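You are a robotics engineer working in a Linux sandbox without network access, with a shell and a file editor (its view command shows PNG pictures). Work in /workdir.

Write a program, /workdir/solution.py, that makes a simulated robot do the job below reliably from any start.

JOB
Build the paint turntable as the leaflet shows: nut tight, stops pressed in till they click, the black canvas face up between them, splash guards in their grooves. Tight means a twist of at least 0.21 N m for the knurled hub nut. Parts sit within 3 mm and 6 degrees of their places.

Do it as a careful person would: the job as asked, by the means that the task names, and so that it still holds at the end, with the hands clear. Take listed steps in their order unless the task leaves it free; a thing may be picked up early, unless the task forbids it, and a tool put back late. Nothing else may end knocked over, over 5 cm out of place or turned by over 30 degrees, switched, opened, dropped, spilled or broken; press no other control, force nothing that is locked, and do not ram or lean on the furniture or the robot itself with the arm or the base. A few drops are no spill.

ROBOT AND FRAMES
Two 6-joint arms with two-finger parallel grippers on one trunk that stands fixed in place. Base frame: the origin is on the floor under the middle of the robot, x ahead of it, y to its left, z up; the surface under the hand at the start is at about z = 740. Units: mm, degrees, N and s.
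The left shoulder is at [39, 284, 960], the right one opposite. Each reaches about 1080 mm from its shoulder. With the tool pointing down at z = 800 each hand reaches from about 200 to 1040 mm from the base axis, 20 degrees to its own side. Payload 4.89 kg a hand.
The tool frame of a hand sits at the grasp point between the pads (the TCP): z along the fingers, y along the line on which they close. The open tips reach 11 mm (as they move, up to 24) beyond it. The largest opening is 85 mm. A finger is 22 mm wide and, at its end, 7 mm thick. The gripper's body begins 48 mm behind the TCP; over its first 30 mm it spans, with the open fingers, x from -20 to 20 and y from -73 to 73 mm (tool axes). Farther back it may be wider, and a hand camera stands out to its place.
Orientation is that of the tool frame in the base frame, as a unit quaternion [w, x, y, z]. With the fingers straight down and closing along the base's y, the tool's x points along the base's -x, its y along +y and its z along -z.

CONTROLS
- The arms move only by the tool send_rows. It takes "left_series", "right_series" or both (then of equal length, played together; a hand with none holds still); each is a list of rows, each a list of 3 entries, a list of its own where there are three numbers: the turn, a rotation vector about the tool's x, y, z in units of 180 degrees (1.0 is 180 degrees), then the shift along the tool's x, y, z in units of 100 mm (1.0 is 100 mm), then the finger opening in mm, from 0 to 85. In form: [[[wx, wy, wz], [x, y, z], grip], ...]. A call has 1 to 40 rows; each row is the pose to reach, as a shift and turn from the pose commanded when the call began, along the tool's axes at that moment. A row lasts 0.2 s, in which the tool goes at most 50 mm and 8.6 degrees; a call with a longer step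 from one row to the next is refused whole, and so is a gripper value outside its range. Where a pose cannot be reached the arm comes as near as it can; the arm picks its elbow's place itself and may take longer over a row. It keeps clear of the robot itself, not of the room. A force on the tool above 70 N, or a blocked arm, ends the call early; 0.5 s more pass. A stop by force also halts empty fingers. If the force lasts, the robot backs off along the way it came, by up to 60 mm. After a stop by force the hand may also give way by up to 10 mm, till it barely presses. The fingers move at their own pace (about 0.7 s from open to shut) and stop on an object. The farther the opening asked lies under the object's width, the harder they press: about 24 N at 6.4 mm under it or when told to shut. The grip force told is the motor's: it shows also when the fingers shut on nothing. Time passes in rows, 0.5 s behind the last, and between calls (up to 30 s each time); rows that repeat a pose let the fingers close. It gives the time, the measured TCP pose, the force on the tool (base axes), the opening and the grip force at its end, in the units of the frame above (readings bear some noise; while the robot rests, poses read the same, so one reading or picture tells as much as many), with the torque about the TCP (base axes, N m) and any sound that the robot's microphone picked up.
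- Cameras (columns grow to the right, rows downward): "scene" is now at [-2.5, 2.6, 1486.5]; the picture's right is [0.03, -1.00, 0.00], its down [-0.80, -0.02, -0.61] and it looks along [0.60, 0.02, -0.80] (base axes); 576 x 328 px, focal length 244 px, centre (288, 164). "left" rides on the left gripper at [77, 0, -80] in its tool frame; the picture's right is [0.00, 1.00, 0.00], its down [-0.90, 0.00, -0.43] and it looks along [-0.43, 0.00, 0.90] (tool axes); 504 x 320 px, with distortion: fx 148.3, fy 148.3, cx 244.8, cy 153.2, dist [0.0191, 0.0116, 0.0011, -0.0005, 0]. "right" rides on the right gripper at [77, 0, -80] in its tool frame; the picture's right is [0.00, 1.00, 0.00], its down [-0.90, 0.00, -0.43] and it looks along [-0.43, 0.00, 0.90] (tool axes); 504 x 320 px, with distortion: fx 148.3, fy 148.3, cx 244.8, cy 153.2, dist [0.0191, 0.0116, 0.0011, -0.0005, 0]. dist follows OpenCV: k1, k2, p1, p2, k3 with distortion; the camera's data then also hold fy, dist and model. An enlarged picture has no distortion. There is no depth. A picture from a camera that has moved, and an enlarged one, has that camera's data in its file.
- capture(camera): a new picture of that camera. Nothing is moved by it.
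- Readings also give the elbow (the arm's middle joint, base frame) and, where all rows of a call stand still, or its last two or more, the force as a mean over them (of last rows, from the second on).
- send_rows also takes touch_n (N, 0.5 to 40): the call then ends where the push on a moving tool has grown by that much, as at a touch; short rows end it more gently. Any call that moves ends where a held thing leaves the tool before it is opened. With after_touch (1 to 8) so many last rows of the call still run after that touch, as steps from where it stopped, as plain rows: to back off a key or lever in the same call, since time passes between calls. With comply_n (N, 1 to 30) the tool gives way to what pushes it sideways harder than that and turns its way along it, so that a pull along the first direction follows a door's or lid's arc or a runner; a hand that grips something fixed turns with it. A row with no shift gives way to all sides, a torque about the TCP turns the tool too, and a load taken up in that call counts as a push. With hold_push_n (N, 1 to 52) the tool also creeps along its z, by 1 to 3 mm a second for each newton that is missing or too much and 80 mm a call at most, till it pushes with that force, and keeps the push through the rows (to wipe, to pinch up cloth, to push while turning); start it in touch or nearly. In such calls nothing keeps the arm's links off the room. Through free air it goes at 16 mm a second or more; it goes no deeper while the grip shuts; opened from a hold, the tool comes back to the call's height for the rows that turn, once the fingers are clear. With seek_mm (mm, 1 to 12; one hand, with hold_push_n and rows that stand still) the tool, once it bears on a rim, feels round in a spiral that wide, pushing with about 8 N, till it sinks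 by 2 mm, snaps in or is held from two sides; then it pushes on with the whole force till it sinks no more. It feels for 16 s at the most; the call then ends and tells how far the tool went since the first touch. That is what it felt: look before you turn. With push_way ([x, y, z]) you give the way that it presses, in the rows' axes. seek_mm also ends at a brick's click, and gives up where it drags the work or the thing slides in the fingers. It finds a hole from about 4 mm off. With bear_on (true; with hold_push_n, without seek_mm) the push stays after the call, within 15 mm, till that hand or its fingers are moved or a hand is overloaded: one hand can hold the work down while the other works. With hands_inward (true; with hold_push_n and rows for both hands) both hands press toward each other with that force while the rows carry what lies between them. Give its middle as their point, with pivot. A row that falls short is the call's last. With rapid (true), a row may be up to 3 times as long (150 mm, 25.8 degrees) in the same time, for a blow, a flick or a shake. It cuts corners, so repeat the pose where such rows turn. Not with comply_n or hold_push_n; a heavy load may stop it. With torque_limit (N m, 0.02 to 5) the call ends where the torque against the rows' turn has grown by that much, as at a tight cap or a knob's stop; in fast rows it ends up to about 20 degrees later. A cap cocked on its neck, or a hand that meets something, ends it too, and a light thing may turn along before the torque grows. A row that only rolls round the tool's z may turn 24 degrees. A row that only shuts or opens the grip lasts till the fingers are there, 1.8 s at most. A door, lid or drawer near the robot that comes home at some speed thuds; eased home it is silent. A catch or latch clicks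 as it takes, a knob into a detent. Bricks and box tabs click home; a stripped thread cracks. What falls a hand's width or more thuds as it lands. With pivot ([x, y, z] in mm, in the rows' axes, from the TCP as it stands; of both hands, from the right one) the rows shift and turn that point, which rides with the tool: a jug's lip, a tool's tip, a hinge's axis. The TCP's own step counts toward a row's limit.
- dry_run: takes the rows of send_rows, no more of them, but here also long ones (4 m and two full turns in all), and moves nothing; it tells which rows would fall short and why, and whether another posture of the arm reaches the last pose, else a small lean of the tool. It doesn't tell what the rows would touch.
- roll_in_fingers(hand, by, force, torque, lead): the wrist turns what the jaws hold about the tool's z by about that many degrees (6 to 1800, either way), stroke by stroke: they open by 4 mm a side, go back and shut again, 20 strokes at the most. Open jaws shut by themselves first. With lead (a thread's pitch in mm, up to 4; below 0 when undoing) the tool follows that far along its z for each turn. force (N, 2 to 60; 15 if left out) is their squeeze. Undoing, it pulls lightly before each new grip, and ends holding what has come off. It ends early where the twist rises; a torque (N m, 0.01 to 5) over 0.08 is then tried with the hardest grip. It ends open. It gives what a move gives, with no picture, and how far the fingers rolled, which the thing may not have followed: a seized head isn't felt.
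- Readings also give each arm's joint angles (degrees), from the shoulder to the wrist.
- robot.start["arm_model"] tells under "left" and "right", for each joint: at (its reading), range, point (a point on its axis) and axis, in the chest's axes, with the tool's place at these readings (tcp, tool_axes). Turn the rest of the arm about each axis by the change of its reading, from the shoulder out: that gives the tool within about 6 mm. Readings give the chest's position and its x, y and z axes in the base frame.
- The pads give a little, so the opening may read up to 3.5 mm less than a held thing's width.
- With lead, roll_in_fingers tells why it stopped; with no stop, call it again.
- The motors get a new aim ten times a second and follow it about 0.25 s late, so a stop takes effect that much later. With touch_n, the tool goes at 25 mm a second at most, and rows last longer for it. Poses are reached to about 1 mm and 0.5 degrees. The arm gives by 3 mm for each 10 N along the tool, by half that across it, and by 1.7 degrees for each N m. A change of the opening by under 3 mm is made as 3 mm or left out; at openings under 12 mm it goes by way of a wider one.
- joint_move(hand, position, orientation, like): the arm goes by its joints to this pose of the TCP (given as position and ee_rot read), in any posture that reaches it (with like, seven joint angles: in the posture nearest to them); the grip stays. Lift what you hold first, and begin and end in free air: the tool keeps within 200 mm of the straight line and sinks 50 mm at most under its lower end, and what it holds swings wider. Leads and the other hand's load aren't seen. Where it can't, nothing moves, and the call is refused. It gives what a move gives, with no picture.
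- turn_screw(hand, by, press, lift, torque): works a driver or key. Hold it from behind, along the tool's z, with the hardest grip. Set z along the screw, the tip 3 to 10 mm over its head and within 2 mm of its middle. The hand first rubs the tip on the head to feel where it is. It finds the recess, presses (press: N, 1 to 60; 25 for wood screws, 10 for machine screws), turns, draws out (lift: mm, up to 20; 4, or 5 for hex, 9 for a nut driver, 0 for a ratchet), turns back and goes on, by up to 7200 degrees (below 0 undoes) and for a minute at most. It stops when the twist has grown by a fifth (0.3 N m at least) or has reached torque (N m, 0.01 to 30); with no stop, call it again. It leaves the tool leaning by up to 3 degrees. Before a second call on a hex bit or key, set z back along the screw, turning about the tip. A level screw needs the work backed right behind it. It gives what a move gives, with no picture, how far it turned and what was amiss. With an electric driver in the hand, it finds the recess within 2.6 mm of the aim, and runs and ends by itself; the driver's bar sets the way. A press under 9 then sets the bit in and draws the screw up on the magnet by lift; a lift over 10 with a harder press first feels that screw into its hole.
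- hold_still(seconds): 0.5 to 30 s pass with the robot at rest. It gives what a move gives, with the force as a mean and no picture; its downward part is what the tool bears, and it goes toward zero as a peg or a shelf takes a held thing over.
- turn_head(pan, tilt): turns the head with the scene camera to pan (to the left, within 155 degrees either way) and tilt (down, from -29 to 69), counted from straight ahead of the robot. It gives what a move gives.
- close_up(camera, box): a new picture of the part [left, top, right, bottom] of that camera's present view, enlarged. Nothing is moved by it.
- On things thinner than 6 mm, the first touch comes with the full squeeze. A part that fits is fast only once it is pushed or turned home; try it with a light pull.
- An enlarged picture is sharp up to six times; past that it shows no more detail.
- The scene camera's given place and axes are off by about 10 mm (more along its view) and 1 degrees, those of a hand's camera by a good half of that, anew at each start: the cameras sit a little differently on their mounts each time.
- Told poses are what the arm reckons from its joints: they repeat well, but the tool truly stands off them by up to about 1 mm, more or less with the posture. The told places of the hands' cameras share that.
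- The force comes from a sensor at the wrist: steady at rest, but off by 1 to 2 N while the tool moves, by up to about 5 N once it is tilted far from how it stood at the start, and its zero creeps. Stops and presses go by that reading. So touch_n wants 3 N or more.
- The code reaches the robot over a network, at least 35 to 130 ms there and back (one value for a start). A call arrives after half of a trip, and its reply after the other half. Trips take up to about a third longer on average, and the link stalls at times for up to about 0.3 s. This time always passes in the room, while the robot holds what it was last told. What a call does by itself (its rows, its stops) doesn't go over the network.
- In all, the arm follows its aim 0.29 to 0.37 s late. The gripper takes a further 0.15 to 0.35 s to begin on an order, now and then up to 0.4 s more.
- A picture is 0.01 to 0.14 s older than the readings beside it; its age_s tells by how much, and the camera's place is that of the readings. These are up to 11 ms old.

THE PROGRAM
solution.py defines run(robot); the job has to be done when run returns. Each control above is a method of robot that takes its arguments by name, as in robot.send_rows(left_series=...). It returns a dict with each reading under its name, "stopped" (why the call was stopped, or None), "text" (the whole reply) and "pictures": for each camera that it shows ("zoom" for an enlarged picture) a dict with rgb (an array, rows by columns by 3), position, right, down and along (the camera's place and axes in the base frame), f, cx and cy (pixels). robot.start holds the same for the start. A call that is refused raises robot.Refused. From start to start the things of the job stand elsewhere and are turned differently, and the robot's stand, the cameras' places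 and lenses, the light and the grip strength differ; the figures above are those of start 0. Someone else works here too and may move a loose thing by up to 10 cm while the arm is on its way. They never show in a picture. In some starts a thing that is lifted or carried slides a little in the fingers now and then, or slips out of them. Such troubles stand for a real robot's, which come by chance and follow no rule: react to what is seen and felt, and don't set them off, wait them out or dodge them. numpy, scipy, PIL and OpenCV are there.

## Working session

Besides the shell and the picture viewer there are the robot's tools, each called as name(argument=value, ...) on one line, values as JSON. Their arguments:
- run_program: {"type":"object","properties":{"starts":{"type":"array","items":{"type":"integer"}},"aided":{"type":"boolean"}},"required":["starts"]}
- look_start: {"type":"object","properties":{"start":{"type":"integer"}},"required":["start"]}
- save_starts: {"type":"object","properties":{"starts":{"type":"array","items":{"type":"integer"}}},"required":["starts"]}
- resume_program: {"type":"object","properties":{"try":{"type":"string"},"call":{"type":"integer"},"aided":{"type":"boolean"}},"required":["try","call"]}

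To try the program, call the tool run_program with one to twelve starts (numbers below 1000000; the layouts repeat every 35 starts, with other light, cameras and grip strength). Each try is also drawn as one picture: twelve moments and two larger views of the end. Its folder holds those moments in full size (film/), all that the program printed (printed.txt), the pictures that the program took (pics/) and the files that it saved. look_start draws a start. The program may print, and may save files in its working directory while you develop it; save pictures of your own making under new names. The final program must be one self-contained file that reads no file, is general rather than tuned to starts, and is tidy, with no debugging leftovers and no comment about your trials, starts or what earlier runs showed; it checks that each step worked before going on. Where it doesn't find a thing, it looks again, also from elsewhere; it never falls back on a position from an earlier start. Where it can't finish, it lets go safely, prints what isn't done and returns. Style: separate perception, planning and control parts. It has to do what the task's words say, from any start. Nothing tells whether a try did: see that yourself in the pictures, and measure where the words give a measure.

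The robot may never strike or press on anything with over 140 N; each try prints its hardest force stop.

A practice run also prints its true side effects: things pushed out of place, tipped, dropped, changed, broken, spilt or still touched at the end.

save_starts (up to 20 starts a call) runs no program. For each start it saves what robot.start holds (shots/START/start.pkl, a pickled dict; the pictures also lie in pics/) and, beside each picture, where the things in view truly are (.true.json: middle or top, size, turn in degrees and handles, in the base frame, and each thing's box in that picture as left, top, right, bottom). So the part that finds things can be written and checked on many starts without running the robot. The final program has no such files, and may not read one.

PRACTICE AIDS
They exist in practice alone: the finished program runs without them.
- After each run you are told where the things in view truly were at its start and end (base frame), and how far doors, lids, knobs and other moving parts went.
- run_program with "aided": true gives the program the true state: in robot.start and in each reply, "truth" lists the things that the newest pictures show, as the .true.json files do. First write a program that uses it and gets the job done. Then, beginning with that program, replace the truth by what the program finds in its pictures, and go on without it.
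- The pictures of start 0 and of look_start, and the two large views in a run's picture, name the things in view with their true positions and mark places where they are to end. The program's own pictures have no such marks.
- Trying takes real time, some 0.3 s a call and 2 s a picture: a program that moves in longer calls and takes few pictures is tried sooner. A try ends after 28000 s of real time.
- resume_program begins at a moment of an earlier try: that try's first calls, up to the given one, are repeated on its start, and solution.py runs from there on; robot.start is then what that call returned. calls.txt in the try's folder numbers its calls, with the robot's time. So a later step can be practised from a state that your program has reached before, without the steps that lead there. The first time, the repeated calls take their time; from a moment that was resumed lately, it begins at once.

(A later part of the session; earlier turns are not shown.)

```bash
cd /workdir; ls; wc -l src/*; cat mk.py; cat dev_tail.py; cat lg.sh
```

```text
cal.pkl
dev.py
dev_tail.py
dv.py
ed.py
exp_lib.py
f1.txt
f2.txt
fake.py
lg.sh
lib0.py
meas.py
mk.py
mk_exp.sh
mont.py
pics
reach_lib.py
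reach_test.py
reach_test2.py
runs
shots
solution.py
src
src_026
src_027
src_028
start0
t1.py
t10.py
t11.py
t12.py
t13.py
t14.py
t15.py
t16.py
t17.py
t18.py
t19.py
t2.py
t20.py
t21.py
t22.py
t23.py
t24.py
t25.py
t26.py
t27.py
t28.py
t29.py
t3.py
t4.py
t5.py
t6.py
t7.py
t8.py
t9.py
truth_list.py
v
x_light.py
    16 src/a_head.py
   160 src/b_geom.py
   177 src/c_kit.py
   306 src/d_see.py
   110 src/e_kin.py
   438 src/f_plan.py
   252 src/g_control.py
   334 src/h_look.py
   182 src/i_carry.py
   261 src/j_job.py
  2236 total
"""mk.py [final] | [state.json] [last_step] [extra.py]"""
import sys,os,json
src=''.join(open('src/'+f).read() for f in sorted(os.listdir('src')) if f.endswith('.py'))
a=sys.argv[1:]
if 'final' not in a:
    st=[x for x in a if x.endswith('.json')]; last=[int(x) for x in a if x.isdigit()]; ex=[x for x in a if x.endswith('.py')]
    R=json.load(open(st[0])) if st else None
    src+='\nRESUME = %r\nLAST = %d\n'%(R,last[0] if last else 99)+open('dev_tail.py').read()+''.join(open(x).read() for x in ex)
    if R: print('resume at call',R['n'],'step',R['step'])
open('solution.py','w').write(src); compile(src,'solution.py','exec')


# ---------------------------------------------------------------- development wrapper
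import json, time, traceback
np.set_printoptions(precision=2, suppress=True, linewidth=200)
_LOG = open('log.txt', 'w'); _S = dict(n=RESUME['n'] if RESUME else 0, t=0, truth=[], pics=0)
SHAPES = {s.name: s for s in (BASE, HUB, LEAFLET, ORANGE_BAR, GREEN_BAR, WASHER, BEARING, NUT, STOP, CANVAS, GUARD)}
TRUE = {'base': 'turntable base', 'hub': 'turntable hub', 'stop': 'canvas stop', 'canvas': 'primed canvas'}
def log(*a):
    _LOG.write('[%d %.0fs] ' % (_S['n'], _S['t']) + ' '.join(str(x) for x in a) + '\n'); _LOG.flush()
_print = print
def print(*a): _print('[%d]' % _S['n'], *a); log('PRINT', *a)
def vs_truth(shape, pose):
    zs = shape.edges[:, 2]; c = pose((0, 0, (zs.max() + (-10 if shape is STOP else 0)) / 2))
    T = [t for t in _S['truth'] if TRUE.get(shape.name, shape.name) in t['name'] and 'centre' in t]
    if not T: return ''
    t = min(T, key=lambda t: np.linalg.norm(c - t['centre']))
    return ' | err %s yaw %.1f truetilt %s' % ((c - t['centre']).round(1), wrap(pose.yaw - t['yaw'], shape.period or 1e-9) if shape.period else 0, t['tilt'])
_call = Link.call
def _call2(self, name, **a):
    _S['n'] += 1
    try: r = _call(self, name, **a)
    except Setback as e: log('REFUSED', name, e); raise
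    _S['t'] = r.get('time_s', _S['t'])
    if name in ('close_up', 'capture'): _S['pics'] += 1; _S['truth'] = r.get('truth') or []
    heard = [l for l in r['text'].splitlines() if l.startswith('heard') or 'heard:' in l]
    sides = [s for s in OTHER if s + '_series' in a or a.get('hand') == s]
    if r['stopped'] or heard or name == 'roll_in_fingers' or len(sides) == 2 or 'touch_n' in a:
        log('  ', name, [(s[0], r[s + '_position'], r[s + '_force'], r[s + '_gripper_width']) for s in sides], (r['stopped'] or '')[:110], heard or '', r.get('fingers rolled', ''))
    return r
Link.call = _call2
def wrap_method(cls, name, after=None, before=None):
    f = getattr(cls, name)
    def g(self, *a, **k):
        b = before(self, *a, **k) if before else None
        r = f(self, *a, **k)
        if after: after(self, r, b, *a, **k)
        return r
    setattr(cls, name, g)
_fits = []
_Fit = Fit.__init__
def _fit2(self, *a): _Fit(self, *a); _fits.append(self); del _fits[:-60]
Fit.__init__ = _fit2
def _bestfit():
    f = max(_fits, key=lambda f: f.support * min(1, 0.3 + f.colour), default=None)
    return 'no fit' if not f else 'merit %.2f sup %.2f col %.2f shown %.2f n %d (%d fits)' % (f.merit, f.support, f.colour, f.shown, f.count, len(_fits))
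def _after_sight(self, r, b, hand, thing, *a, **k):
    log('sight', hand.side[0], thing.shape.name, _bestfit(), 'NONE' + vs_truth(thing.shape, thing.pose) if r is None else 'moved %s %.1f' % ((r.p - thing.pose.p)[:2], wrap(r.yaw - thing.pose.yaw)) + vs_truth(thing.shape, r))
wrap_method(Lookout, 'sight', _after_sight, lambda *a, **k: _fits.clear())
def _before_load(self, hand): _fits.clear(); return hand.hold
def _after_load(self, r, b, hand):
    log('load', hand.side[0], hand.load.shape.name, _bestfit(), 'hold change', hand.hold.p - b.p, rotvec_of(hand.hold.R @ b.R.T), vs_truth(hand.load.shape, hand.load.pose))
wrap_method(Lookout, 'measure_load', _after_load, _before_load)
wrap_method(Lookout, 'calibrate', lambda s, r, b, h: log('cal', h.side, h.mount.p, rotvec_of(h.mount.R), vs_truth(BASE, s.bench.base.pose)))
wrap_method(Lookout, 'find_again', lambda s, r, b, h, t: log('found again', t.shape.name, t.pose.p, vs_truth(t.shape, t.pose)))
wrap_method(Lookout, 'find_base', lambda s, r, b, h: log('found base', s.bench.base.pose.p, vs_truth(BASE, s.bench.base.pose)))
wrap_method(Lookout, 'take_stock', lambda s, r, b, h: log('stock', s.bench.leaflet.pose.p, s.bench.leaflet.pose.yaw, [(t.shape.name[:5], *t.pose.p[:2].round().tolist()) for t in s.bench.things]))
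wrap_method(Hand, 'seize', lambda s, r, b, t, g: log('seize', s.side[0], t.shape.name, r, 'width', s.width, 'force', s.reading('grasp_force'), 'tool', s.pose.p, s.pose.R[:, 2]))
wrap_method(Carrier, 'reach_for', lambda s, r, b, t, seat: log('plan', t.shape.name, r[1].side, 'cost %.1f' % r[1].cost, 'wide', r[1].grasp.wide, 'drop %.1f' % r[1].grasp.drop))
wrap_method(Carrier, 'lower', lambda s, r, b, h, tool, g, seat: log('lower', r, 'off', h.pose.p - tool.p))
wrap_method(Carrier, 'draw_nearer', lambda s, r, b, bar: log('dragged', b.p, b.yaw, '->', bar.pose.p, bar.pose.yaw), lambda s, bar: bar.pose)
wrap_method(Rig, 'press_both', lambda s, r, b, *a: log('pressed', r))
import pickle
def _plain(o):
    if isinstance(o, Pose): return ('Pose', o.p, o.R)
    if isinstance(o, Solid): return ('Solid', o.pose.p, o.pose.R, o.half, o.is_round)
    if isinstance(o, Shape): return ('Shape', o.name)
    if isinstance(o, (list, tuple)): return [_plain(x) for x in o]
    return o
_CASES = open('cases.pkl', 'wb'); _views = []
_hl = Lookout.look
def _look2(self, *a): v = _hl(self, *a); _views[:] = [v]; return v
Lookout.look = _look2
def _case(kind, L, hand, thing, guess, **k):
    v = _views[0]
    pickle.dump(dict(kind=kind, n=_S['n'], side=hand.side, shape=thing.shape.name, guess=_plain(guess), tool=_plain(hand.pose), mount=_plain(hand.mount), brightness=v.brightness,
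                     blockers=_plain(v.blockers), others=_plain(L.bench.solids([thing])), truth=_S['truth'], **k), _CASES); _CASES.flush()
wrap_method(Lookout, 'sight', lambda s, r, b, hand, thing, *a, **k: _case('sight', s, hand, thing, thing.pose, args=a, kw=k, result=_plain(r)))
wrap_method(Lookout, 'measure_load', lambda s, r, b, hand: _case('load', s, hand, hand.load, b, result=_plain(hand.load.pose)), lambda s, hand: hand.load.pose)
def _P(p): return [p.p.tolist(), p.R.tolist()]
def dump(job, step):
    b = job.bench; things = [b.base, b.leaflet, *b.things]
    d = dict(n=_S['n'], step=step, things=[[t.shape.name, _P(t.pose), things.index(t.parent) if t.parent else None] for t in things],
             holders=[[_P(s.pose), s.half.tolist(), s.is_round] for s in b.holders],
             hands={s: dict(mount=_P(h.mount), brightness=h.brightness, grip=h.grip, lens={k: float(h.lens[k]) for k in ('f', 'cx', 'cy')}) for s, h in job.rig.hands.items()},
             readings={k: v for k, v in job.rig.link.readings.items() if k.startswith(('left_', 'right_'))})
    json.dump(d, open('state_%02d.json' % step, 'w'), default=lambda o: np.asarray(o).tolist())
def restore(robot):
    robot.start = {**RESUME['readings'], **robot.start, 'pictures': {s: dict(h['lens'], rgb=np.zeros((320, 504, 3))) for s, h in RESUME['hands'].items()}}
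    job = Job(robot); b = job.bench
    things = [Thing(SHAPES[n], Pose(*p)) for n, p, _ in RESUME['things']]
    for t, (_, _, k) in zip(things, RESUME['things']): t.parent = None if k is None else things[k]
    b.base, b.leaflet, b.things = things[0], things[1], things[2:]
    b.holders = [Solid(Pose(*p), h, r) for p, h, r in RESUME['holders']]
    for s, h in RESUME['hands'].items():
        hand = job.rig.hands[s]; hand.mount, hand.brightness, hand.grip = Pose(*h['mount']), h['brightness'], h['grip']
    return job
_steps = Job.steps
def _steps2(job):
    def wrapped(k, name, f):
        def g():
            if k: dump(job, k)
            log('=== STEP', k, name, 'cpu %.0f' % time.process_time(), 'pics', _S['pics']); f()
        return g
    return [(name, wrapped(k, name, f)) for k, (name, f) in enumerate(_steps(job))][RESUME['step'] if RESUME else 0:LAST + 1]
Job.steps = _steps2
_run, _Job = run, Job
def run(robot):
    global Job
    if RESUME:
        job = restore(robot); Job = lambda robot: job
    try: _run(robot)
    except Exception: print(traceback.format_exc()[-900:])
    log('END cpu %.0f' % time.process_time(), 'pics', _S['pics'])
#!/bin/bash
# lg.sh run [from] [to] : compact log
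awk -v a=${2:-0} -v b=${3:-99999} '{n=substr($1,2)+0; if(n>=a && n<=b) print}' runs/$1/log.txt | grep -v "send_rows" | sed -e 's/splash guard/guard/; s/merit [0-9.]* //; s/ shown [0-9.]*//; s/  */ /g; s/hold change/hc/; s/truetilt/tt/' | cut -c1-${4:-170}
```

```bash
cd /workdir; cat src/a_head.py src/b_geom.py src/c_kit.py
```

```text
"""Builds the paint turntable of the leaflet with two arms and their hand cameras.

Parts of this file: geometry, perception, planning, control, and the job's steps.
Units are mm, degrees, N and s; places are in the robot's base frame.
"""
import collections
import functools
import itertools
import math

import cv2
import numpy as np
from scipy.optimize import least_squares
from scipy.spatial.distance import cdist
from scipy.spatial.transform import Rotation

# ======================================================================================
# Geometry
# ======================================================================================

EX, EY, EZ = np.eye(3)
TOOL_DOWN = np.diag([-1.0, 1.0, -1.0])
ASKEW = 2.5  # a thing tilted less than this counts as level


def vec(*values):
    return np.array(values, float)


def unit(v):
    return v / np.linalg.norm(v, axis=-1, keepdims=True)


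def rot(rotvec):
    """Rotation matrix of a rotation vector in degrees."""
    return Rotation.from_rotvec(rotvec, degrees=True).as_matrix()


def rotvec_of(R):
    return Rotation.from_matrix(R).as_rotvec(degrees=True)


def heading(yaw):
    return vec(math.cos(math.radians(yaw)), math.sin(math.radians(yaw)), 0.0)


def wrap(angle, period=360.0):
    return (angle + period / 2) % period - period / 2


class Pose:
    """A rigid placement: axes R and origin p."""

    def __init__(self, p=(0.0, 0.0, 0.0), R=None):
        self.p = np.array(p, float)
        self.R = np.eye(3) if R is None else np.array(R, float)

    def __matmul__(self, other):
        return Pose(self.p + self.R @ other.p, self.R @ other.R)

    def __call__(self, points):
        return np.asarray(points, float) @ self.R.T + self.p

    def inv(self):
        return Pose(-self.R.T @ self.p, self.R.T)

    def shifted(self, by):
        return Pose(self.p + by, self.R)

    def raised(self, dz):
        return self.shifted(dz * EZ)

    def at_height(self, z):
        return self.raised(z - self.p[2])

    def turned(self, rotvec, about=None):
        """Turned by a rotation vector of the outer frame, about a point (its own origin by default)."""
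        about = self.p if about is None else about
        Q = rot(rotvec)
        return Pose(about + Q @ (self.p - about), Q @ self.R)

    def toward(self, other, t):
        return Pose(self.p + t * (other.p - self.p), self.R @ rot(t * rotvec_of(self.R.T @ other.R)))

    def gap(self, other):
        """Distance and angle to another pose."""
        return np.linalg.norm(other.p - self.p), np.linalg.norm(rotvec_of(self.R.T @ other.R))

    def levelled(self):
        return upright(*self.p, self.yaw)

    @property
    def yaw(self):
        return bearing_of(self.R[:, 0])

    @property
    def tilt(self):
        return math.degrees(math.acos(np.clip(self.R[2, 2], -1, 1)))


def upright(x, y, z, yaw=0.0):
    return Pose((x, y, z), rot(yaw * EZ))


def tool_down(p, yaw=0.0, lean=0.0):
    """A tool pointing down, its camera on the side opposite to heading(yaw), its tip leant toward that heading."""
    return Pose(p, rot(yaw * EZ) @ rot(-lean * EY) @ TOOL_DOWN)


def tool_level(p, yaw, pitch, camera_side):
    """A tool pointing along heading(yaw) and pitched down, its fingers one over the other."""
    z, y = heading(yaw), camera_side * EZ
    return Pose(p, rot(pitch * np.cross(EZ, z)) @ np.c_[np.cross(y, z), y, z])


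def bearing_of(v):
    return math.degrees(math.atan2(v[1], v[0]))


def flat(v):
    return v * vec(1, 1, 0)


class Solid:
    """A box with half sizes along the axes of a pose or, if round, the cylinder about its z axis that fits in it."""

    def __init__(self, pose, half, is_round=False):
        self.pose, self.half, self.is_round = pose, np.array(half, float), is_round

    def placed(self, pose):
        return Solid(pose @ self.pose, self.half, self.is_round)

    def grown(self, by):
        return Solid(self.pose, self.half + by, self.is_round)

    def hides(self, eye, points, slack=0.15):
        """Which of the points lie behind this solid, as seen from the eye."""
        o, d = (eye - self.pose.p) @ self.pose.R, (points - eye) @ self.pose.R
        d, half = np.where(np.abs(d) < 1e-9, 1e-9, d), self.half - slack
        near, far = (-half - o) / d, (half - o) / d
        enter, leave = np.minimum(near, far).max(axis=1), np.maximum(near, far).min(axis=1)
        if self.is_round:
            a, b = (d[:, :2] ** 2).sum(axis=1), d[:, :2] @ o[:2]
            root = np.sqrt(np.maximum(b * b - a * (o[:2] @ o[:2] - half[0] ** 2), 0))
            enter, leave = np.maximum(enter, (-b - root) / a), np.minimum(leave, (-b + root) / a)
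        return np.maximum(enter, 0) < np.minimum(leave, 1)


class Solids:
    """Many solids, stacked for measuring distances."""

    def __init__(self, solids):
        self.p, self.R = np.array([s.pose.p for s in solids]), np.array([s.pose.R for s in solids])
        self.half, self.is_round = np.array([s.half for s in solids]), np.array([s.is_round for s in solids])

    def distances(self, points):
        """The distance of each point from each solid, below 0 inside it; a row for each solid."""
        q = np.abs((points - self.p[:, None]) @ self.R)
        q[self.is_round, :, 0] = np.hypot(q[self.is_round, :, 0], q[self.is_round, :, 1])
        q[self.is_round, :, 1] = 0
        d = q - self.half[:, None]
        return np.sqrt((np.maximum(d, 0) ** 2).sum(axis=-1)) + np.minimum(d.max(axis=-1), 0)


def block(low, high):
    return Solid(Pose(np.add(low, high) / 2), np.abs(np.subtract(high, low)) / 2)


def slab(half_x, half_y, low, high, x=0.0, y=0.0):
    return block((x - half_x, y - half_y, low), (x + half_x, y + half_y, high))


def drum(radius, low, high):
    return Solid(Pose((0, 0, (low + high) / 2)), (radius, radius, (high - low) / 2), True)


# ======================================================================================
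# The kit: each shape has its origin in the middle of its foot
# ======================================================================================

TABLE_Z = 740.0
PLATE_TOP, SPINDLE_TOP, POST_TOP, GROOVE = 17.0, 47.0, 87.0, 122.5
HUB_DECK, STUD_TOP, BAR_HEIGHT, STOP_CIRCLE, NUT_PITCH = 24.0, 57.0, 14.0, 82.0, 1.5
QUARTERS = (0.0, 90.0, 180.0, 270.0)


def ring(radius, z, x=0.0, y=0.0):
    """Edge samples, as rows of place and direction, round a level circle."""
    t = np.linspace(0, 2 * math.pi, int(12 + 3 * radius), endpoint=False)
    return np.c_[x + radius * np.cos(t), y + radius * np.sin(t), np.full(len(t), z), -np.sin(t), np.cos(t), 0 * t]


def line(start, end, spacing):
    start, way = np.array(start, float), np.subtract(end, start)
    count = max(2, round(np.linalg.norm(way) / spacing))
    t = (np.arange(count) + 1.0) / (count + 1)
    return np.c_[start + t[:, None] * way, np.tile(unit(way), (count, 1))]


def outline(corners, z, spacing):
    return np.vstack([line((*a, z), (*b, z), spacing) for a, b in zip(corners, [*corners[1:], corners[0]])])


def rectangle(half_x, half_y, x=0.0, y=0.0):
    return [(x + half_x, y + half_y), (x - half_x, y + half_y), (x - half_x, y - half_y), (x + half_x, y - half_y)]


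def prism(corners, low, high, spacing):
    uprights = [line((*c, low), (*c, high), spacing) for c in corners]
    return np.vstack([outline(corners, low, spacing), outline(corners, high, spacing), *uprights])


def placed_edges(edges, pose):
    return np.c_[pose(edges[:, :3]), edges[:, 3:] @ pose.R.T]


def four_times(edges):
    return np.vstack([placed_edges(edges, upright(0, 0, 0, yaw)) for yaw in QUARTERS])


class Shape:
    """What a kind of thing looks like and what room it takes.

    face is the solid whose top shows its colour, period the turn after which it looks the same (0 if round),
    barrels are upright round walls (radius, low, high) whose outline depends on where they are seen from,
    and rests are the tilts at which it may come to lie when it falls.
    """

    def __init__(self, name, colour, period, solids, edges, barrels=(), face=None, rests=()):
        self.name, self.colour, self.period, self.rests = name, colour, period, rests
        self.solids, self.edges, self.barrels = solids, np.vstack(edges), barrels
        self.height, self.middle = self.edges[:, 2].max(), solids[0].pose.p
        self.radius = np.hypot(self.edges[:, 0], self.edges[:, 1]).max()
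        self._describe_face(face or solids[0])

    def _describe_face(self, face):
        """Places to sample when searching: the face's core, spots all over it, its rim from inside and outside."""
        half, circle = face.half, np.array([heading(30.0 * k) for k in range(12)])
        self.detail = min(half[:2].max() / 14, half[:2].min(), max(3.5, half[:2].min() / 22))
        self.apart = np.clip(1.2 * half, 8, 140) * (1.6 if self.period == 180 else 1.0)
        self.core = face.pose(0.72 * half[:2].min() * circle[::2] + half[2] * EZ)
        if face.is_round:
            spots, rim, outward = np.vstack([0.6 * circle, 0.82 * circle]), circle, circle
        else:
            spots = np.array([(x, y, 0) for x in np.linspace(-0.92, 0.92, 12) for y in (-0.7, 0, 0.7)])
            outward = np.repeat(circle[::3], 2, axis=0)
            rim = outward + np.cross(EZ, outward) * np.tile([[0.4], [-0.4]], (4, 1))
        self.spots = face.pose((spots + EZ) * half)
        self.inside = face.pose((rim + EZ) * half - outward * np.minimum(3.0, 0.6 * half))
        self.outside = face.pose((rim + EZ) * half + outward * 3.5)
        points, normal = self.edges[:, :3], face.pose.R[:, 2]
        hidden = np.any([s.hides(face.pose(1e4 * EZ), points + 0.3 * normal) for s in self.solids], axis=0)
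        on_top = ((points - face.pose.p) @ normal > half[2] - 0.8) & (np.abs(self.edges[:, 3:] @ normal) < 0.5)
        self.crest = self.edges[on_top & ~hidden]
        self.outline = (self.crest if self.radius > 50 else self.edges)[::2, :3]

    def laid(self, R, spot):
        """The pose with these axes in which the shape's middle lies over a spot and its lowest edge as high as that."""
        return Pose(spot - flat(R @ self.middle) - (self.edges[:, :3] @ R[2]).min() * EZ, R)

    def edges_from(self, eye):
        """All edge samples, with the outlines of round walls for an eye in the shape's frame."""
        found, bearing = [self.edges], bearing_of(eye)
        for radius, low, high in self.barrels:
            if math.hypot(eye[0], eye[1]) > 1.5 * radius:
                spread = math.degrees(math.acos(radius / math.hypot(eye[0], eye[1])))
                for foot in (radius * heading(bearing + spread), radius * heading(bearing - spread)):
                    found.append(line(foot + low * EZ, foot + high * EZ, 2.0))
        return np.vstack(found)


def _base():
    half = [(110.6, 110.6), (119.25, 110.6), (119.25, 117.6), (125.75, 117.6), (125.75, 110.6), (134.2, 110.6)]
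    top = half + [(134.2, 134.2)] + [c[::-1] for c in half[:0:-1]]
    post = [outline(top, POST_TOP, 3.0)]
    post += [line((*c, PLATE_TOP), (*c, POST_TOP), 9.0) for c in rectangle(11.85, 11.85, GROOVE, GROOVE)]
    post += [line((134, -110, PLATE_TOP), (134, 110, PLATE_TOP), 6.0)]
    solids = [slab(134, 134, 0, PLATE_TOP), drum(5, PLATE_TOP, SPINDLE_TOP - 3),
              drum(3.2, PLATE_TOP, SPINDLE_TOP)]
    solids += [slab(11.8, 11.8, PLATE_TOP, POST_TOP, x, y) for x, y in rectangle(GROOVE, GROOVE)]
    return Shape("base", "wood", 90, solids, [four_times(np.vstack(post)), ring(3.2, SPINDLE_TOP)],
                 [(5, PLATE_TOP + 14, SPINDLE_TOP - 4)])


def _hub():
    lug = [(13.2, 13.2), (23.5, 13.2), (19.0, 19.0), (13.2, 23.5)]
    lugs = four_times(np.vstack([outline(lug, 30, 1.5), line((13.2, 13.2, 24), (23.5, 13.2, 24), 2.0),
                                 line((13.2, 13.2, 24), (13.2, 23.5, 24), 2.0)]))
    solids = [drum(27.8, 0, HUB_DECK - 0.4), drum(5, HUB_DECK, STUD_TOP - 4),
              drum(3, HUB_DECK, STUD_TOP)]
    solids += [slab(3.5, 3.5, HUB_DECK, 30, x, y) for x, y in rectangle(16.7, 16.7)]
    return Shape("hub", "purple", 90, solids, [ring(28, 0.3), ring(27.9, HUB_DECK - 0.4), lugs, ring(3.0, STUD_TOP)],
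                 [(28, 1, HUB_DECK - 1), (5, 32, STUD_TOP - 5)], rests=(25, 90, 130))


def _bar(colour, notch_up):
    flat, notched = (0.0, BAR_HEIGHT) if notch_up else (BAR_HEIGHT, 0.0)
    middle = BAR_HEIGHT / 2
    edges = [outline(rectangle(100, 12), flat, 4.0), outline(rectangle(12.5, 12), middle, 3.0),
             ring(5.8, flat), ring(5.8, middle)]
    solids = [slab(12.5, 12, flat, middle)]
    for side in (1, -1):
        edges += [outline(rectangle(43.75, 12, side * 56.25), notched, 4.0)]
        edges += [ring(3.6, z, side * STOP_CIRCLE) for z in (0.0, BAR_HEIGHT)]
        edges += [line((side * 100, y, 0), (side * 100, y, BAR_HEIGHT), 3.0) for y in (12, -12)]
        solids += [slab(43.75, 12, 0, BAR_HEIGHT, side * 56.25)]
    return Shape(colour + " cross arm", colour, 180, solids, edges, face=slab(100, 12, 0, BAR_HEIGHT))


def _disc(name, colour, radius, bore, height):
    """Its rims are bevelled."""
    edges = [ring(radius - 0.3, height - 0.1), ring(bore, height), ring(radius - 0.2, 0.1)]
    return Shape(name, colour, 0, [drum(radius - 0.3, 0, height - 0.1)], edges,
                 [(radius - 0.1, 1, height - 1)] if height > 5 else [], rests=(25, 55, 90))


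def _leaflet():
    """The board leans back from its foot, which runs along x; it faces +y."""
    board = Pose((0, 0, 3), rot(-60.5 * EX)) @ Pose((0, -151.5, 0))
    edges = placed_edges(outline(rectangle(211.7, 151.5), 0, 10.0), board)
    return Shape("leaflet", "paper", 360, [slab(211.7, 151.5, -3, 0).placed(board)], [edges])


def _board(name, colour, period, half_x, half_y, height, spacing):
    return Shape(name, colour, period, [slab(half_x, half_y, 0, height)],
                 [prism(rectangle(half_x, half_y), 0, height, spacing)])


BASE, HUB, LEAFLET = _base(), _hub(), _leaflet()
ORANGE_BAR, GREEN_BAR = _bar("orange", True), _bar("green", False)
WASHER = _disc("washer", "steel", 17.0, 5.85, 2.0)
BEARING = _disc("thrust bearing", "steel", 20.0, 5.9, 11.0)
NUT = _disc("hub nut", "black", 15.75, 5.25, 14.0)
STOP = Shape("stop", "red", 0, [drum(12.8, 0, 9.3), drum(5, 9, 21), drum(3, 9, 24), drum(3.5, -10, 0)],
             [ring(12.8, 0), ring(12.85, 9.3), ring(3, 24)], [(13, 1, 8.5), (5, 12, 20)], rests=(46, 90, 125))
CANVAS = _board("canvas", "black", 90, 75, 75, 18, 5.0)
GUARD = _board("splash guard", "white", 180, 117, 2.5, 95, 5.0)
GUARD.edges = np.vstack([GUARD.edges] + [line((x, -2.5, 95), (x, 2.5, 95), 0.6) for x in (117, -117)])


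class Thing:
    """A thing of some shape where it is believed to be, and the thing that it is mounted on."""

    def __init__(self, shape, pose):
        self.shape, self.pose, self.parent = shape, pose, None

    def solids(self):
        return [s.placed(self.pose) for s in self.shape.solids]

    def rides_on(self, other):
        return self is other or (self.parent is not None and self.parent.rides_on(other))
```

```bash
cd /workdir; cat src/d_see.py
```

```text
# ======================================================================================
# Perception: finding the kit's shapes in pictures
# ======================================================================================

FREE = 50.0
RESTING = vec(FREE, FREE, 0.05, 0.1, 0.1, FREE)
UNSURE = vec(FREE, FREE, 6.0, 1.0, 1.0, FREE)
FALLEN = vec(20.0, 20.0, 20.0, 10.0, 10.0, FREE)
SIZE_DOUBT = 0.7  # per cent

# hue and its tolerance, range of saturation, range of brightness against that of the picture
COLOURS = {
    "wood": (36, 16, (0.16, 0.58), (0.5, 9)), "orange": (27, 14, (0.47, 9), (0.5, 9)),
    "green": (148, 22, (0.36, 9), (0.25, 9)), "purple": (268, 22, (0.32, 9), (0.25, 9)),
    "red": (358, 14, (0.52, 9), (0.35, 9)), "black": (0, 360, (-9, 0.45), (-9, 0.62)),
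    "steel": (0, 360, (-9, 0.22), (0.45, 9)), "white": (0, 360, (-9, 0.2), (1.0, 9)),
    "paper": (0, 360, (-9, 0.3), (0.7, 9))}


def nudged(pose, x, axes=np.eye(3)):
    """A pose shifted by x[:3] and turned by x[3:], both along the given axes."""
    return pose.turned(axes @ x[3:]).shifted(axes @ x[:3])


def sample(image, pixels):
    pixels = np.asarray(pixels, np.float32)
    blocks = [cv2.remap(image, block, None, cv2.INTER_LINEAR, borderMode=cv2.BORDER_REPLICATE)
              for block in np.array_split(pixels, 1 + len(pixels) // 30000)]
    return np.concatenate(blocks)


def within(value, limits, softness):
    return np.clip(0.5 + np.minimum(value - limits[0], limits[1] - value) / softness, 0, 1)


def unhidden(eye, points, solids):
    """Which of the points none of the solids hides from the eye."""
    seen = np.ones(len(points), bool)
    if len(points) and len(solids):
        middle = points.mean(axis=0)
        spread, way = np.linalg.norm(points - middle, axis=1).max(), middle - eye
        centres = np.array([s.pose.p for s in solids]) - eye
        off_line = centres - np.clip(centres @ way / (way @ way), 0, 1)[:, None] * way
        for k in np.flatnonzero(np.linalg.norm(off_line, axis=1) - spread
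                                < np.linalg.norm([s.half for s in solids], axis=1)):
            seen &= ~solids[k].hides(eye, points)
    return seen


class View:
    """An undistorted picture, its camera, and the robot's own solids that may hide things in it."""

    def __init__(self, picture, correction=Pose(), blockers=(), brightness=None):
        axes = np.c_[picture["right"], picture["down"], picture["along"]]
        self.told = Pose(picture["position"], Rotation.from_matrix(axes).as_matrix())
        self.camera, self.blockers = self.told @ correction, list(blockers)
        self.f, self.centre = picture["f"], vec(picture["cx"], picture["cy"]) - 0.5
        self.rgb = cv2.GaussianBlur(np.asarray(picture["rgb"], np.float32) / 255, (0, 0), 0.8)
        self.lab = cv2.cvtColor(self.rgb, cv2.COLOR_RGB2Lab)
        self.hsv = cv2.cvtColor(self.rgb, cv2.COLOR_RGB2HSV)
        self.size = vec(*self.lab.shape[1::-1])
        self.faint = 0.35 + 1.6 * np.median(np.linalg.norm(np.gradient(self.lab, axis=0), axis=-1))
        self.brightness = brightness or float(np.percentile(self.hsv[..., 2], 60))

    def project(self, points, camera=None):
        camera = camera or self.camera
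        q = (points - camera.p) @ camera.R
        return self.centre + self.f * q[..., :2] / np.maximum(q[..., 2:], 1e-3)

    def covers(self, pixels, border=2.0):
        return np.all((pixels >= border) & (pixels <= self.size - 1 - border), axis=-1)

    def shows(self, points, solids=()):
        """Which of the points lie in the picture and behind nothing."""
        seen = self.covers(self.project(points))
        seen[seen] = unhidden(self.camera.p, points[seen], [*self.blockers, *solids])
        return seen

    def pixel_size(self, point):
        return max((point - self.camera.p) @ self.camera.R[:, 2], 40.0) / self.f

    def tint(self, colour):
        """How much each pixel looks like a colour, from 0 to 1."""
        hue, tolerance, saturation, brightness = COLOURS[colour]
        return (within(wrap(self.hsv[..., 0] - hue), (-tolerance, tolerance), 8)
                * within(self.hsv[..., 1], saturation, 0.12)
                * within(self.hsv[..., 2] / self.brightness, brightness, 0.25)).astype(np.float32)

    def edge_field(self, blur):
        """The direction across the edge at each pixel as a doubled angle, weighted by how plain the edge is."""
        dy, dx = np.gradient(cv2.GaussianBlur(self.lab, (0, 0), blur), axis=(0, 1))
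        xx, yy, xy = (dx * dx).sum(axis=-1), (dy * dy).sum(axis=-1), (dx * dy).sum(axis=-1)
        slope = np.sqrt(xx + yy) + 1e-6
        return (np.dstack([xx - yy, 2 * xy]) / (slope * (slope + 3.0 / math.hypot(1, blur)))[..., None]).astype("f4")

    def edge_offsets(self, pixels, normals, width):
        """For each sample, the offset along its normal to the likeliest edge nearby, and how plain that edge is."""
        steps = np.arange(-math.ceil(2.5 * width) - 2, math.ceil(2.5 * width) + 2.1, 0.5)
        across = pixels[:, None] + steps[:, None] * normals[:, None]
        along = normals[:, None, ::-1] * vec(1, -1)
        profile = sum(sample(self.lab, across + t * along) for t in (-1.2, 0.0, 1.2)) / 3
        slope = np.linalg.norm(profile[:, 2:] - profile[:, :-2], axis=-1)
        before, here, after, steps = slope[:, :-2], slope[:, 1:-1], slope[:, 2:], steps[2:-2]
        merit = ((here >= before) & (here > after)) * np.sqrt(here) * np.exp(-0.5 * (steps / (1.3 * width)) ** 2)
        merit *= here ** 2 / (here ** 2 + self.faint ** 2)
        pick = np.arange(len(pixels)), merit.argmax(axis=1)
        a, b, c = before[pick], here[pick], after[pick]
        offsets = steps[pick[1]] + np.clip(0.25 * (a - c) / np.minimum(a - 2 * b + c, -1e-6), -0.5, 0.5)
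        return offsets, (merit[pick] > 0) * b ** 4 / (b ** 4 + self.faint ** 4)


class Match:
    """The visible edges of a shape at a pose, paired with the edges in a view."""

    def __init__(self, view, shape, pose, others, width):
        edges = shape.edges_from(pose.inv()(view.camera.p))
        edges = edges[unhidden(pose.inv()(view.camera.p), edges[:, :3], shape.solids)]
        seen = view.shows(pose(edges[:, :3]), others)
        edges, self.shown = edges[seen], seen.mean()
        pixels = view.project(pose(edges[:, :3]))
        ways = view.project(pose(edges[:, :3] + 0.1 * edges[:, 3:])) - pixels
        plain = np.linalg.norm(ways, axis=1) > 0.02 / view.pixel_size(pose.p)
        self.view, self.points, self.count = view, edges[plain, :3], int(plain.sum())
        self.normals = unit(ways[plain])[:, ::-1] * vec(-1, 1)
        self.offsets, self.weights = np.zeros(0), np.zeros(0)
        if self.count:
            self.offsets, self.weights = view.edge_offsets(pixels[plain], self.normals, width)
        self.targets = (pixels[plain] * self.normals).sum(axis=1) + self.offsets
        self.tolerance = max(0.9, 0.42 / view.pixel_size(pose.p))

    def errors(self, pose, camera=None):
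        return (self.view.project(pose(self.points), camera) * self.normals).sum(axis=1) - self.targets

    def agreement(self, errors):
        """How many samples have an edge right where they should."""
        return float((self.weights / (1 + (errors / self.tolerance) ** 4)).sum())


class Fit:
    """A pose with the share of its visible edges that the view bears out, and of its face that has its colour.

    Both are judged where the shape appears to be, which may be a little nearer or farther than it is.
    """

    def __init__(self, view, shape, pose, others, apparent):
        self.pose, self.match = pose, Match(view, shape, apparent, others, 1.5)
        self.count, self.shown = self.match.count, self.match.shown
        self.support = self.match.agreement(self.match.offsets) / max(self.count, 20)
        spots = apparent(shape.spots)
        seen = view.shows(spots, [*(s.placed(apparent) for s in shape.solids), *others])
        self.colour = sample(view.tint(shape.colour), view.project(spots)[None])[0, seen].mean() if seen.any() else 0.6
        self.merit = self.support * min(1.0, 0.3 + self.colour)


def refine(view, shape, guess, spread=RESTING, others=(), capture=2.5, axes=np.eye(3)):
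    """Fits the shape's edges to those in the view; spread is the doubt of the guess along and about the axes.

    A seventh unknown slides the shape along the line of sight, as blur and glare change how large it looks.
    """
    if not shape.period:
        spread = np.where(np.abs(np.r_[0, 0, 0, guess.R[:, 2] @ axes]) > 0.9, 0.01, spread)
    points = guess(shape.edges[::3, :3])
    seen = view.shows(points, others)
    sight_line = points[seen if seen.any() else ...].mean(axis=0) - view.camera.p
    x, spread = np.zeros(7), np.r_[spread, SIZE_DOUBT]

    def apparent(x):
        return nudged(guess, x[:6], axes).shifted(x[6] / 100 * sight_line)

    for share in (1.0, 0.7, 0.45, 0.3, 0.15, 0.0, 0.0):
        pose = apparent(x)
        pixel = view.pixel_size(pose.p)
        width = min(max(share * capture / pixel, 0.4 / pixel, 1.2), 14.0)
        match = Match(view, shape, pose, others, width)
        error, step = match.errors(pose), np.zeros(7)
        J = np.array([match.errors(apparent(x + 0.01 * e)) - error for e in np.eye(7)]).T / 0.01
        weight = match.weights * min(1.0, 30 / max(match.count, 1)) / (0.3 * width) ** 2
        for _ in range(4):
            w = weight / (1 + ((error + J @ step) / (0.6 * max(width, 1 / pixel))) ** 2) ** 2
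            step = -np.linalg.solve(J.T @ (w[:, None] * J) + np.diag(spread ** -2), J.T @ (w * error) + x / spread ** 2)
        x += step
    return Fit(view, shape, nudged(guess, x[:6], axes), others, apparent(x))


def slid_fit(view, thing, tool, spread, turns, capture, others=()):
    """The best fit of a held thing that may have slid along the pads and turned between them."""
    guesses = (thing.pose.turned(turn * tool.R[:, 1], tool(10 * EZ)).shifted(tool.R @ vec(x, 0, z))
               for turn in turns for x in (0, 3, -3) for z in (0, 3, 7))
    return max((refine(view, thing.shape, guess, spread, others, capture, tool.R) for guess in guesses),
               key=lambda fit: fit.support)


def thinned(rows, count):
    return rows[np.unique(np.linspace(0, len(rows) - 1, count).astype(int))]


def rough_poses(view, shape, guess, reach, turn, count, others, aside=math.inf):
    """The likeliest poses as high as the guess and within reach and turn of it, by colour and edge directions."""
    pixel = view.pixel_size(guess.p)
    step = max(1.3 * pixel, shape.detail)
    ticks = step * np.arange(-(reach // step), reach // step + 1)
    places = np.stack(np.meshgrid(ticks, ticks, 0), axis=-1).reshape(-1, 3)
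    places = guess.levelled()(places[(np.linalg.norm(places, axis=1) <= reach) & (np.abs(places[:, 1]) < aside)])
    spin = min(turn, shape.period / 2)
    turns = np.linspace(-spin, spin, 1 + 2 * math.ceil(math.radians(spin) * shape.radius / step))
    axes = np.array([rot(t * EZ) @ guess.R for t in turns])
    tint = view.tint(shape.colour)

    def colour_at(points):
        pixels = view.project(points)
        return np.where(view.covers(pixels), sample(tint, pixels), 0.3).mean(axis=1)

    core = colour_at(places[:, None] + shape.core @ guess.R.T)
    if reach > 2 * shape.apart[:2].min():
        core *= view.shows(places + guess.R @ shape.core.mean(axis=0), others)
    places = places[np.argsort(-core)[:max(int((core > 0.33).sum()), 50)][:max(300000 // len(axes), 2000)]]
    colour = np.concatenate([colour_at(places[:, None] + thinned(shape.spots, 14) @ R.T) for R in axes])
    best = np.argsort(-colour)[:40000]
    places, axes, colour = places[best % len(places)], axes[best // len(places)], colour[best]
    crest = thinned(shape.crest, 48)
    points = places[:, None] + crest[:, :3] @ axes.transpose(0, 2, 1)
    pixels = view.project(points)
    way = unit(view.project(points + 0.1 * crest[:, 3:] @ axes.transpose(0, 2, 1)) - pixels + 1e-9)
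    field = sample(view.edge_field(max(0.5, 0.45 * step / pixel)), pixels) * view.covers(pixels)[..., None]
    edges = field[..., 0] * (way[..., 1] ** 2 - way[..., 0] ** 2) - field[..., 1] * 2 * way[..., 0] * way[..., 1]
    inside, outside = (colour_at(places[:, None] + rim @ axes.transpose(0, 2, 1))
                       for rim in (shape.inside, shape.outside))
    score, found = edges.mean(axis=1) + 0.25 * colour + 0.3 * (inside - outside), []
    while len(found) < count and score.max() > 0.2:
        k = score.argmax()
        found.append(Pose(places[k], axes[k]))
        score[np.linalg.norm((places - places[k]) @ axes[k] / shape.apart, axis=1) < 1] = 0
    return found


def search(view, shape, guess, reach, turn=180.0, count=3, spread=RESTING, others=()):
    """Fits of a shape that stands as high as the guess and within reach of it, the best first."""
    capture = 1.3 * max(shape.detail, 1.3 * view.pixel_size(guess.p))
    fits = []
    for pose in rough_poses(view, shape, guess, reach, turn, count, others):
        tries = [refine(view, shape, pose, spread, others, capture)]
        if 0.25 < tries[0].merit < 0.8 and shape.period and shape.height < 30:
            way = pose.p - view.camera.p
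            parallax = flat(way) * shape.height / max(-way[2], 50)
            tries += [refine(view, shape, tries[0].pose.shifted(k * parallax), spread, others) for k in (0.5, 1.0)]
        if shape.period == 180 and tries[0].merit > 0.3:
            tries += [refine(view, shape, slid, spread, others, capture)
                      for slid in rough_poses(view, shape, tries[0].pose, min(reach, 120), 0, 1, (), 5.0)]
        fits.append(max(tries, key=lambda fit: fit.merit))
    return sorted(fits, key=lambda fit: -fit.merit)


def patches(view, shape, centre, reach, count, others):
    """Places as high as centre and within reach of it that show a patch of the shape's colour and size."""
    ticks = np.arange(-reach, reach, shape.radius / 6)
    grid = centre + np.stack(np.meshgrid(ticks, ticks, 0), axis=-1)[:, :, 0]
    tint = sample(view.tint(shape.colour), view.project(grid))
    tint[tint > 0] *= view.shows(grid[tint > 0], others)
    score = cv2.GaussianBlur(tint, (0, 0), 3.5) - cv2.GaussianBlur(tint, (0, 0), 9)
    peaks = (score == cv2.dilate(score, np.ones((11, 11)))) & (score > 0.15)
    return grid[peaks][np.argsort(-score[peaks])[:count]]


def fallen_fits(view, shape, spot, reach, others):
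    """Fits of a shape that leans or lies on its side, on a floor as high as a spot and within reach of that."""
    def refined(pose, capture):
        return refine(view, shape, pose, FALLEN, others, capture, pose.R)

    fits = search(view, shape, upright(*spot), reach, spread=FALLEN, others=others)
    spins = np.arange(0, shape.period or 1, 30)
    for middle in patches(view, shape, spot + shape.radius * EZ, reach, 2, others) if shape.rests else ():
        turns = [rot(yaw * EZ) @ rot(tilt * EY) @ rot(spin * EZ)
                 for tilt in shape.rests for yaw in range(0, 360, 30) for spin in spins]
        tries = [refined(Pose(middle - R @ shape.middle, R), 0.35 * shape.radius) for R in turns]
        fits += sorted(tries, key=lambda fit: -fit.support)[:3]
    return [max(fit, refined(fit.pose, 2.5), key=lambda f: f.merit) for fit in fits if fit.merit > 0.35]


def mount_error(matches, pose):
    """From one camera's matches of a resting thing: the error of its mount, the thing's pose, the worst agreement."""
    spread = vec(FREE, FREE, 0.15, 0.1, 0.1, FREE, 5.0, 5.0, 12.0, 0.6, 0.6, 0.6)

    def errors(x):
        return [m.errors(nudged(pose, x[:6]), m.view.told @ nudged(Pose(), x[6:])) for m in matches]

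    def residuals(x):
        weighted = [e * np.sqrt(m.weights * min(1.0, 30 / max(m.count, 1)) / (1 + (m.offsets / m.tolerance) ** 4))
                    / (0.4 * m.tolerance) for m, e in zip(matches, errors(x))]
        return np.concatenate([*weighted, x / spread])

    x = least_squares(residuals, np.zeros(12), x_scale=spread).x
    worst = min(m.agreement(e / 2) / max(m.agreement(m.offsets), 1.0) for m, e in zip(matches, errors(x)))
    return nudged(Pose(), x[6:]), nudged(pose, x[:6]), worst


def gripper_blockers(opening):
    """Solids in the tool frame that hide things from the hand's own camera."""
    tip, half = tip_reach(opening), opening / 2
    solids = [block((-22, -40, -100), (22, 40, -52))]
    for side in (1, -1):
        solids += [block((-11.8, side * (half - 0.6), tip - 40), (11.8, side * (half + 8.5), tip + 0.8)),
                   block((-9, side * half, tip - 45), (9, side * (half + 16), tip - 6)),
                   block((-21, side * min(half, 15), -95), (21, side * 80, tip - 34))]
    return solids
```

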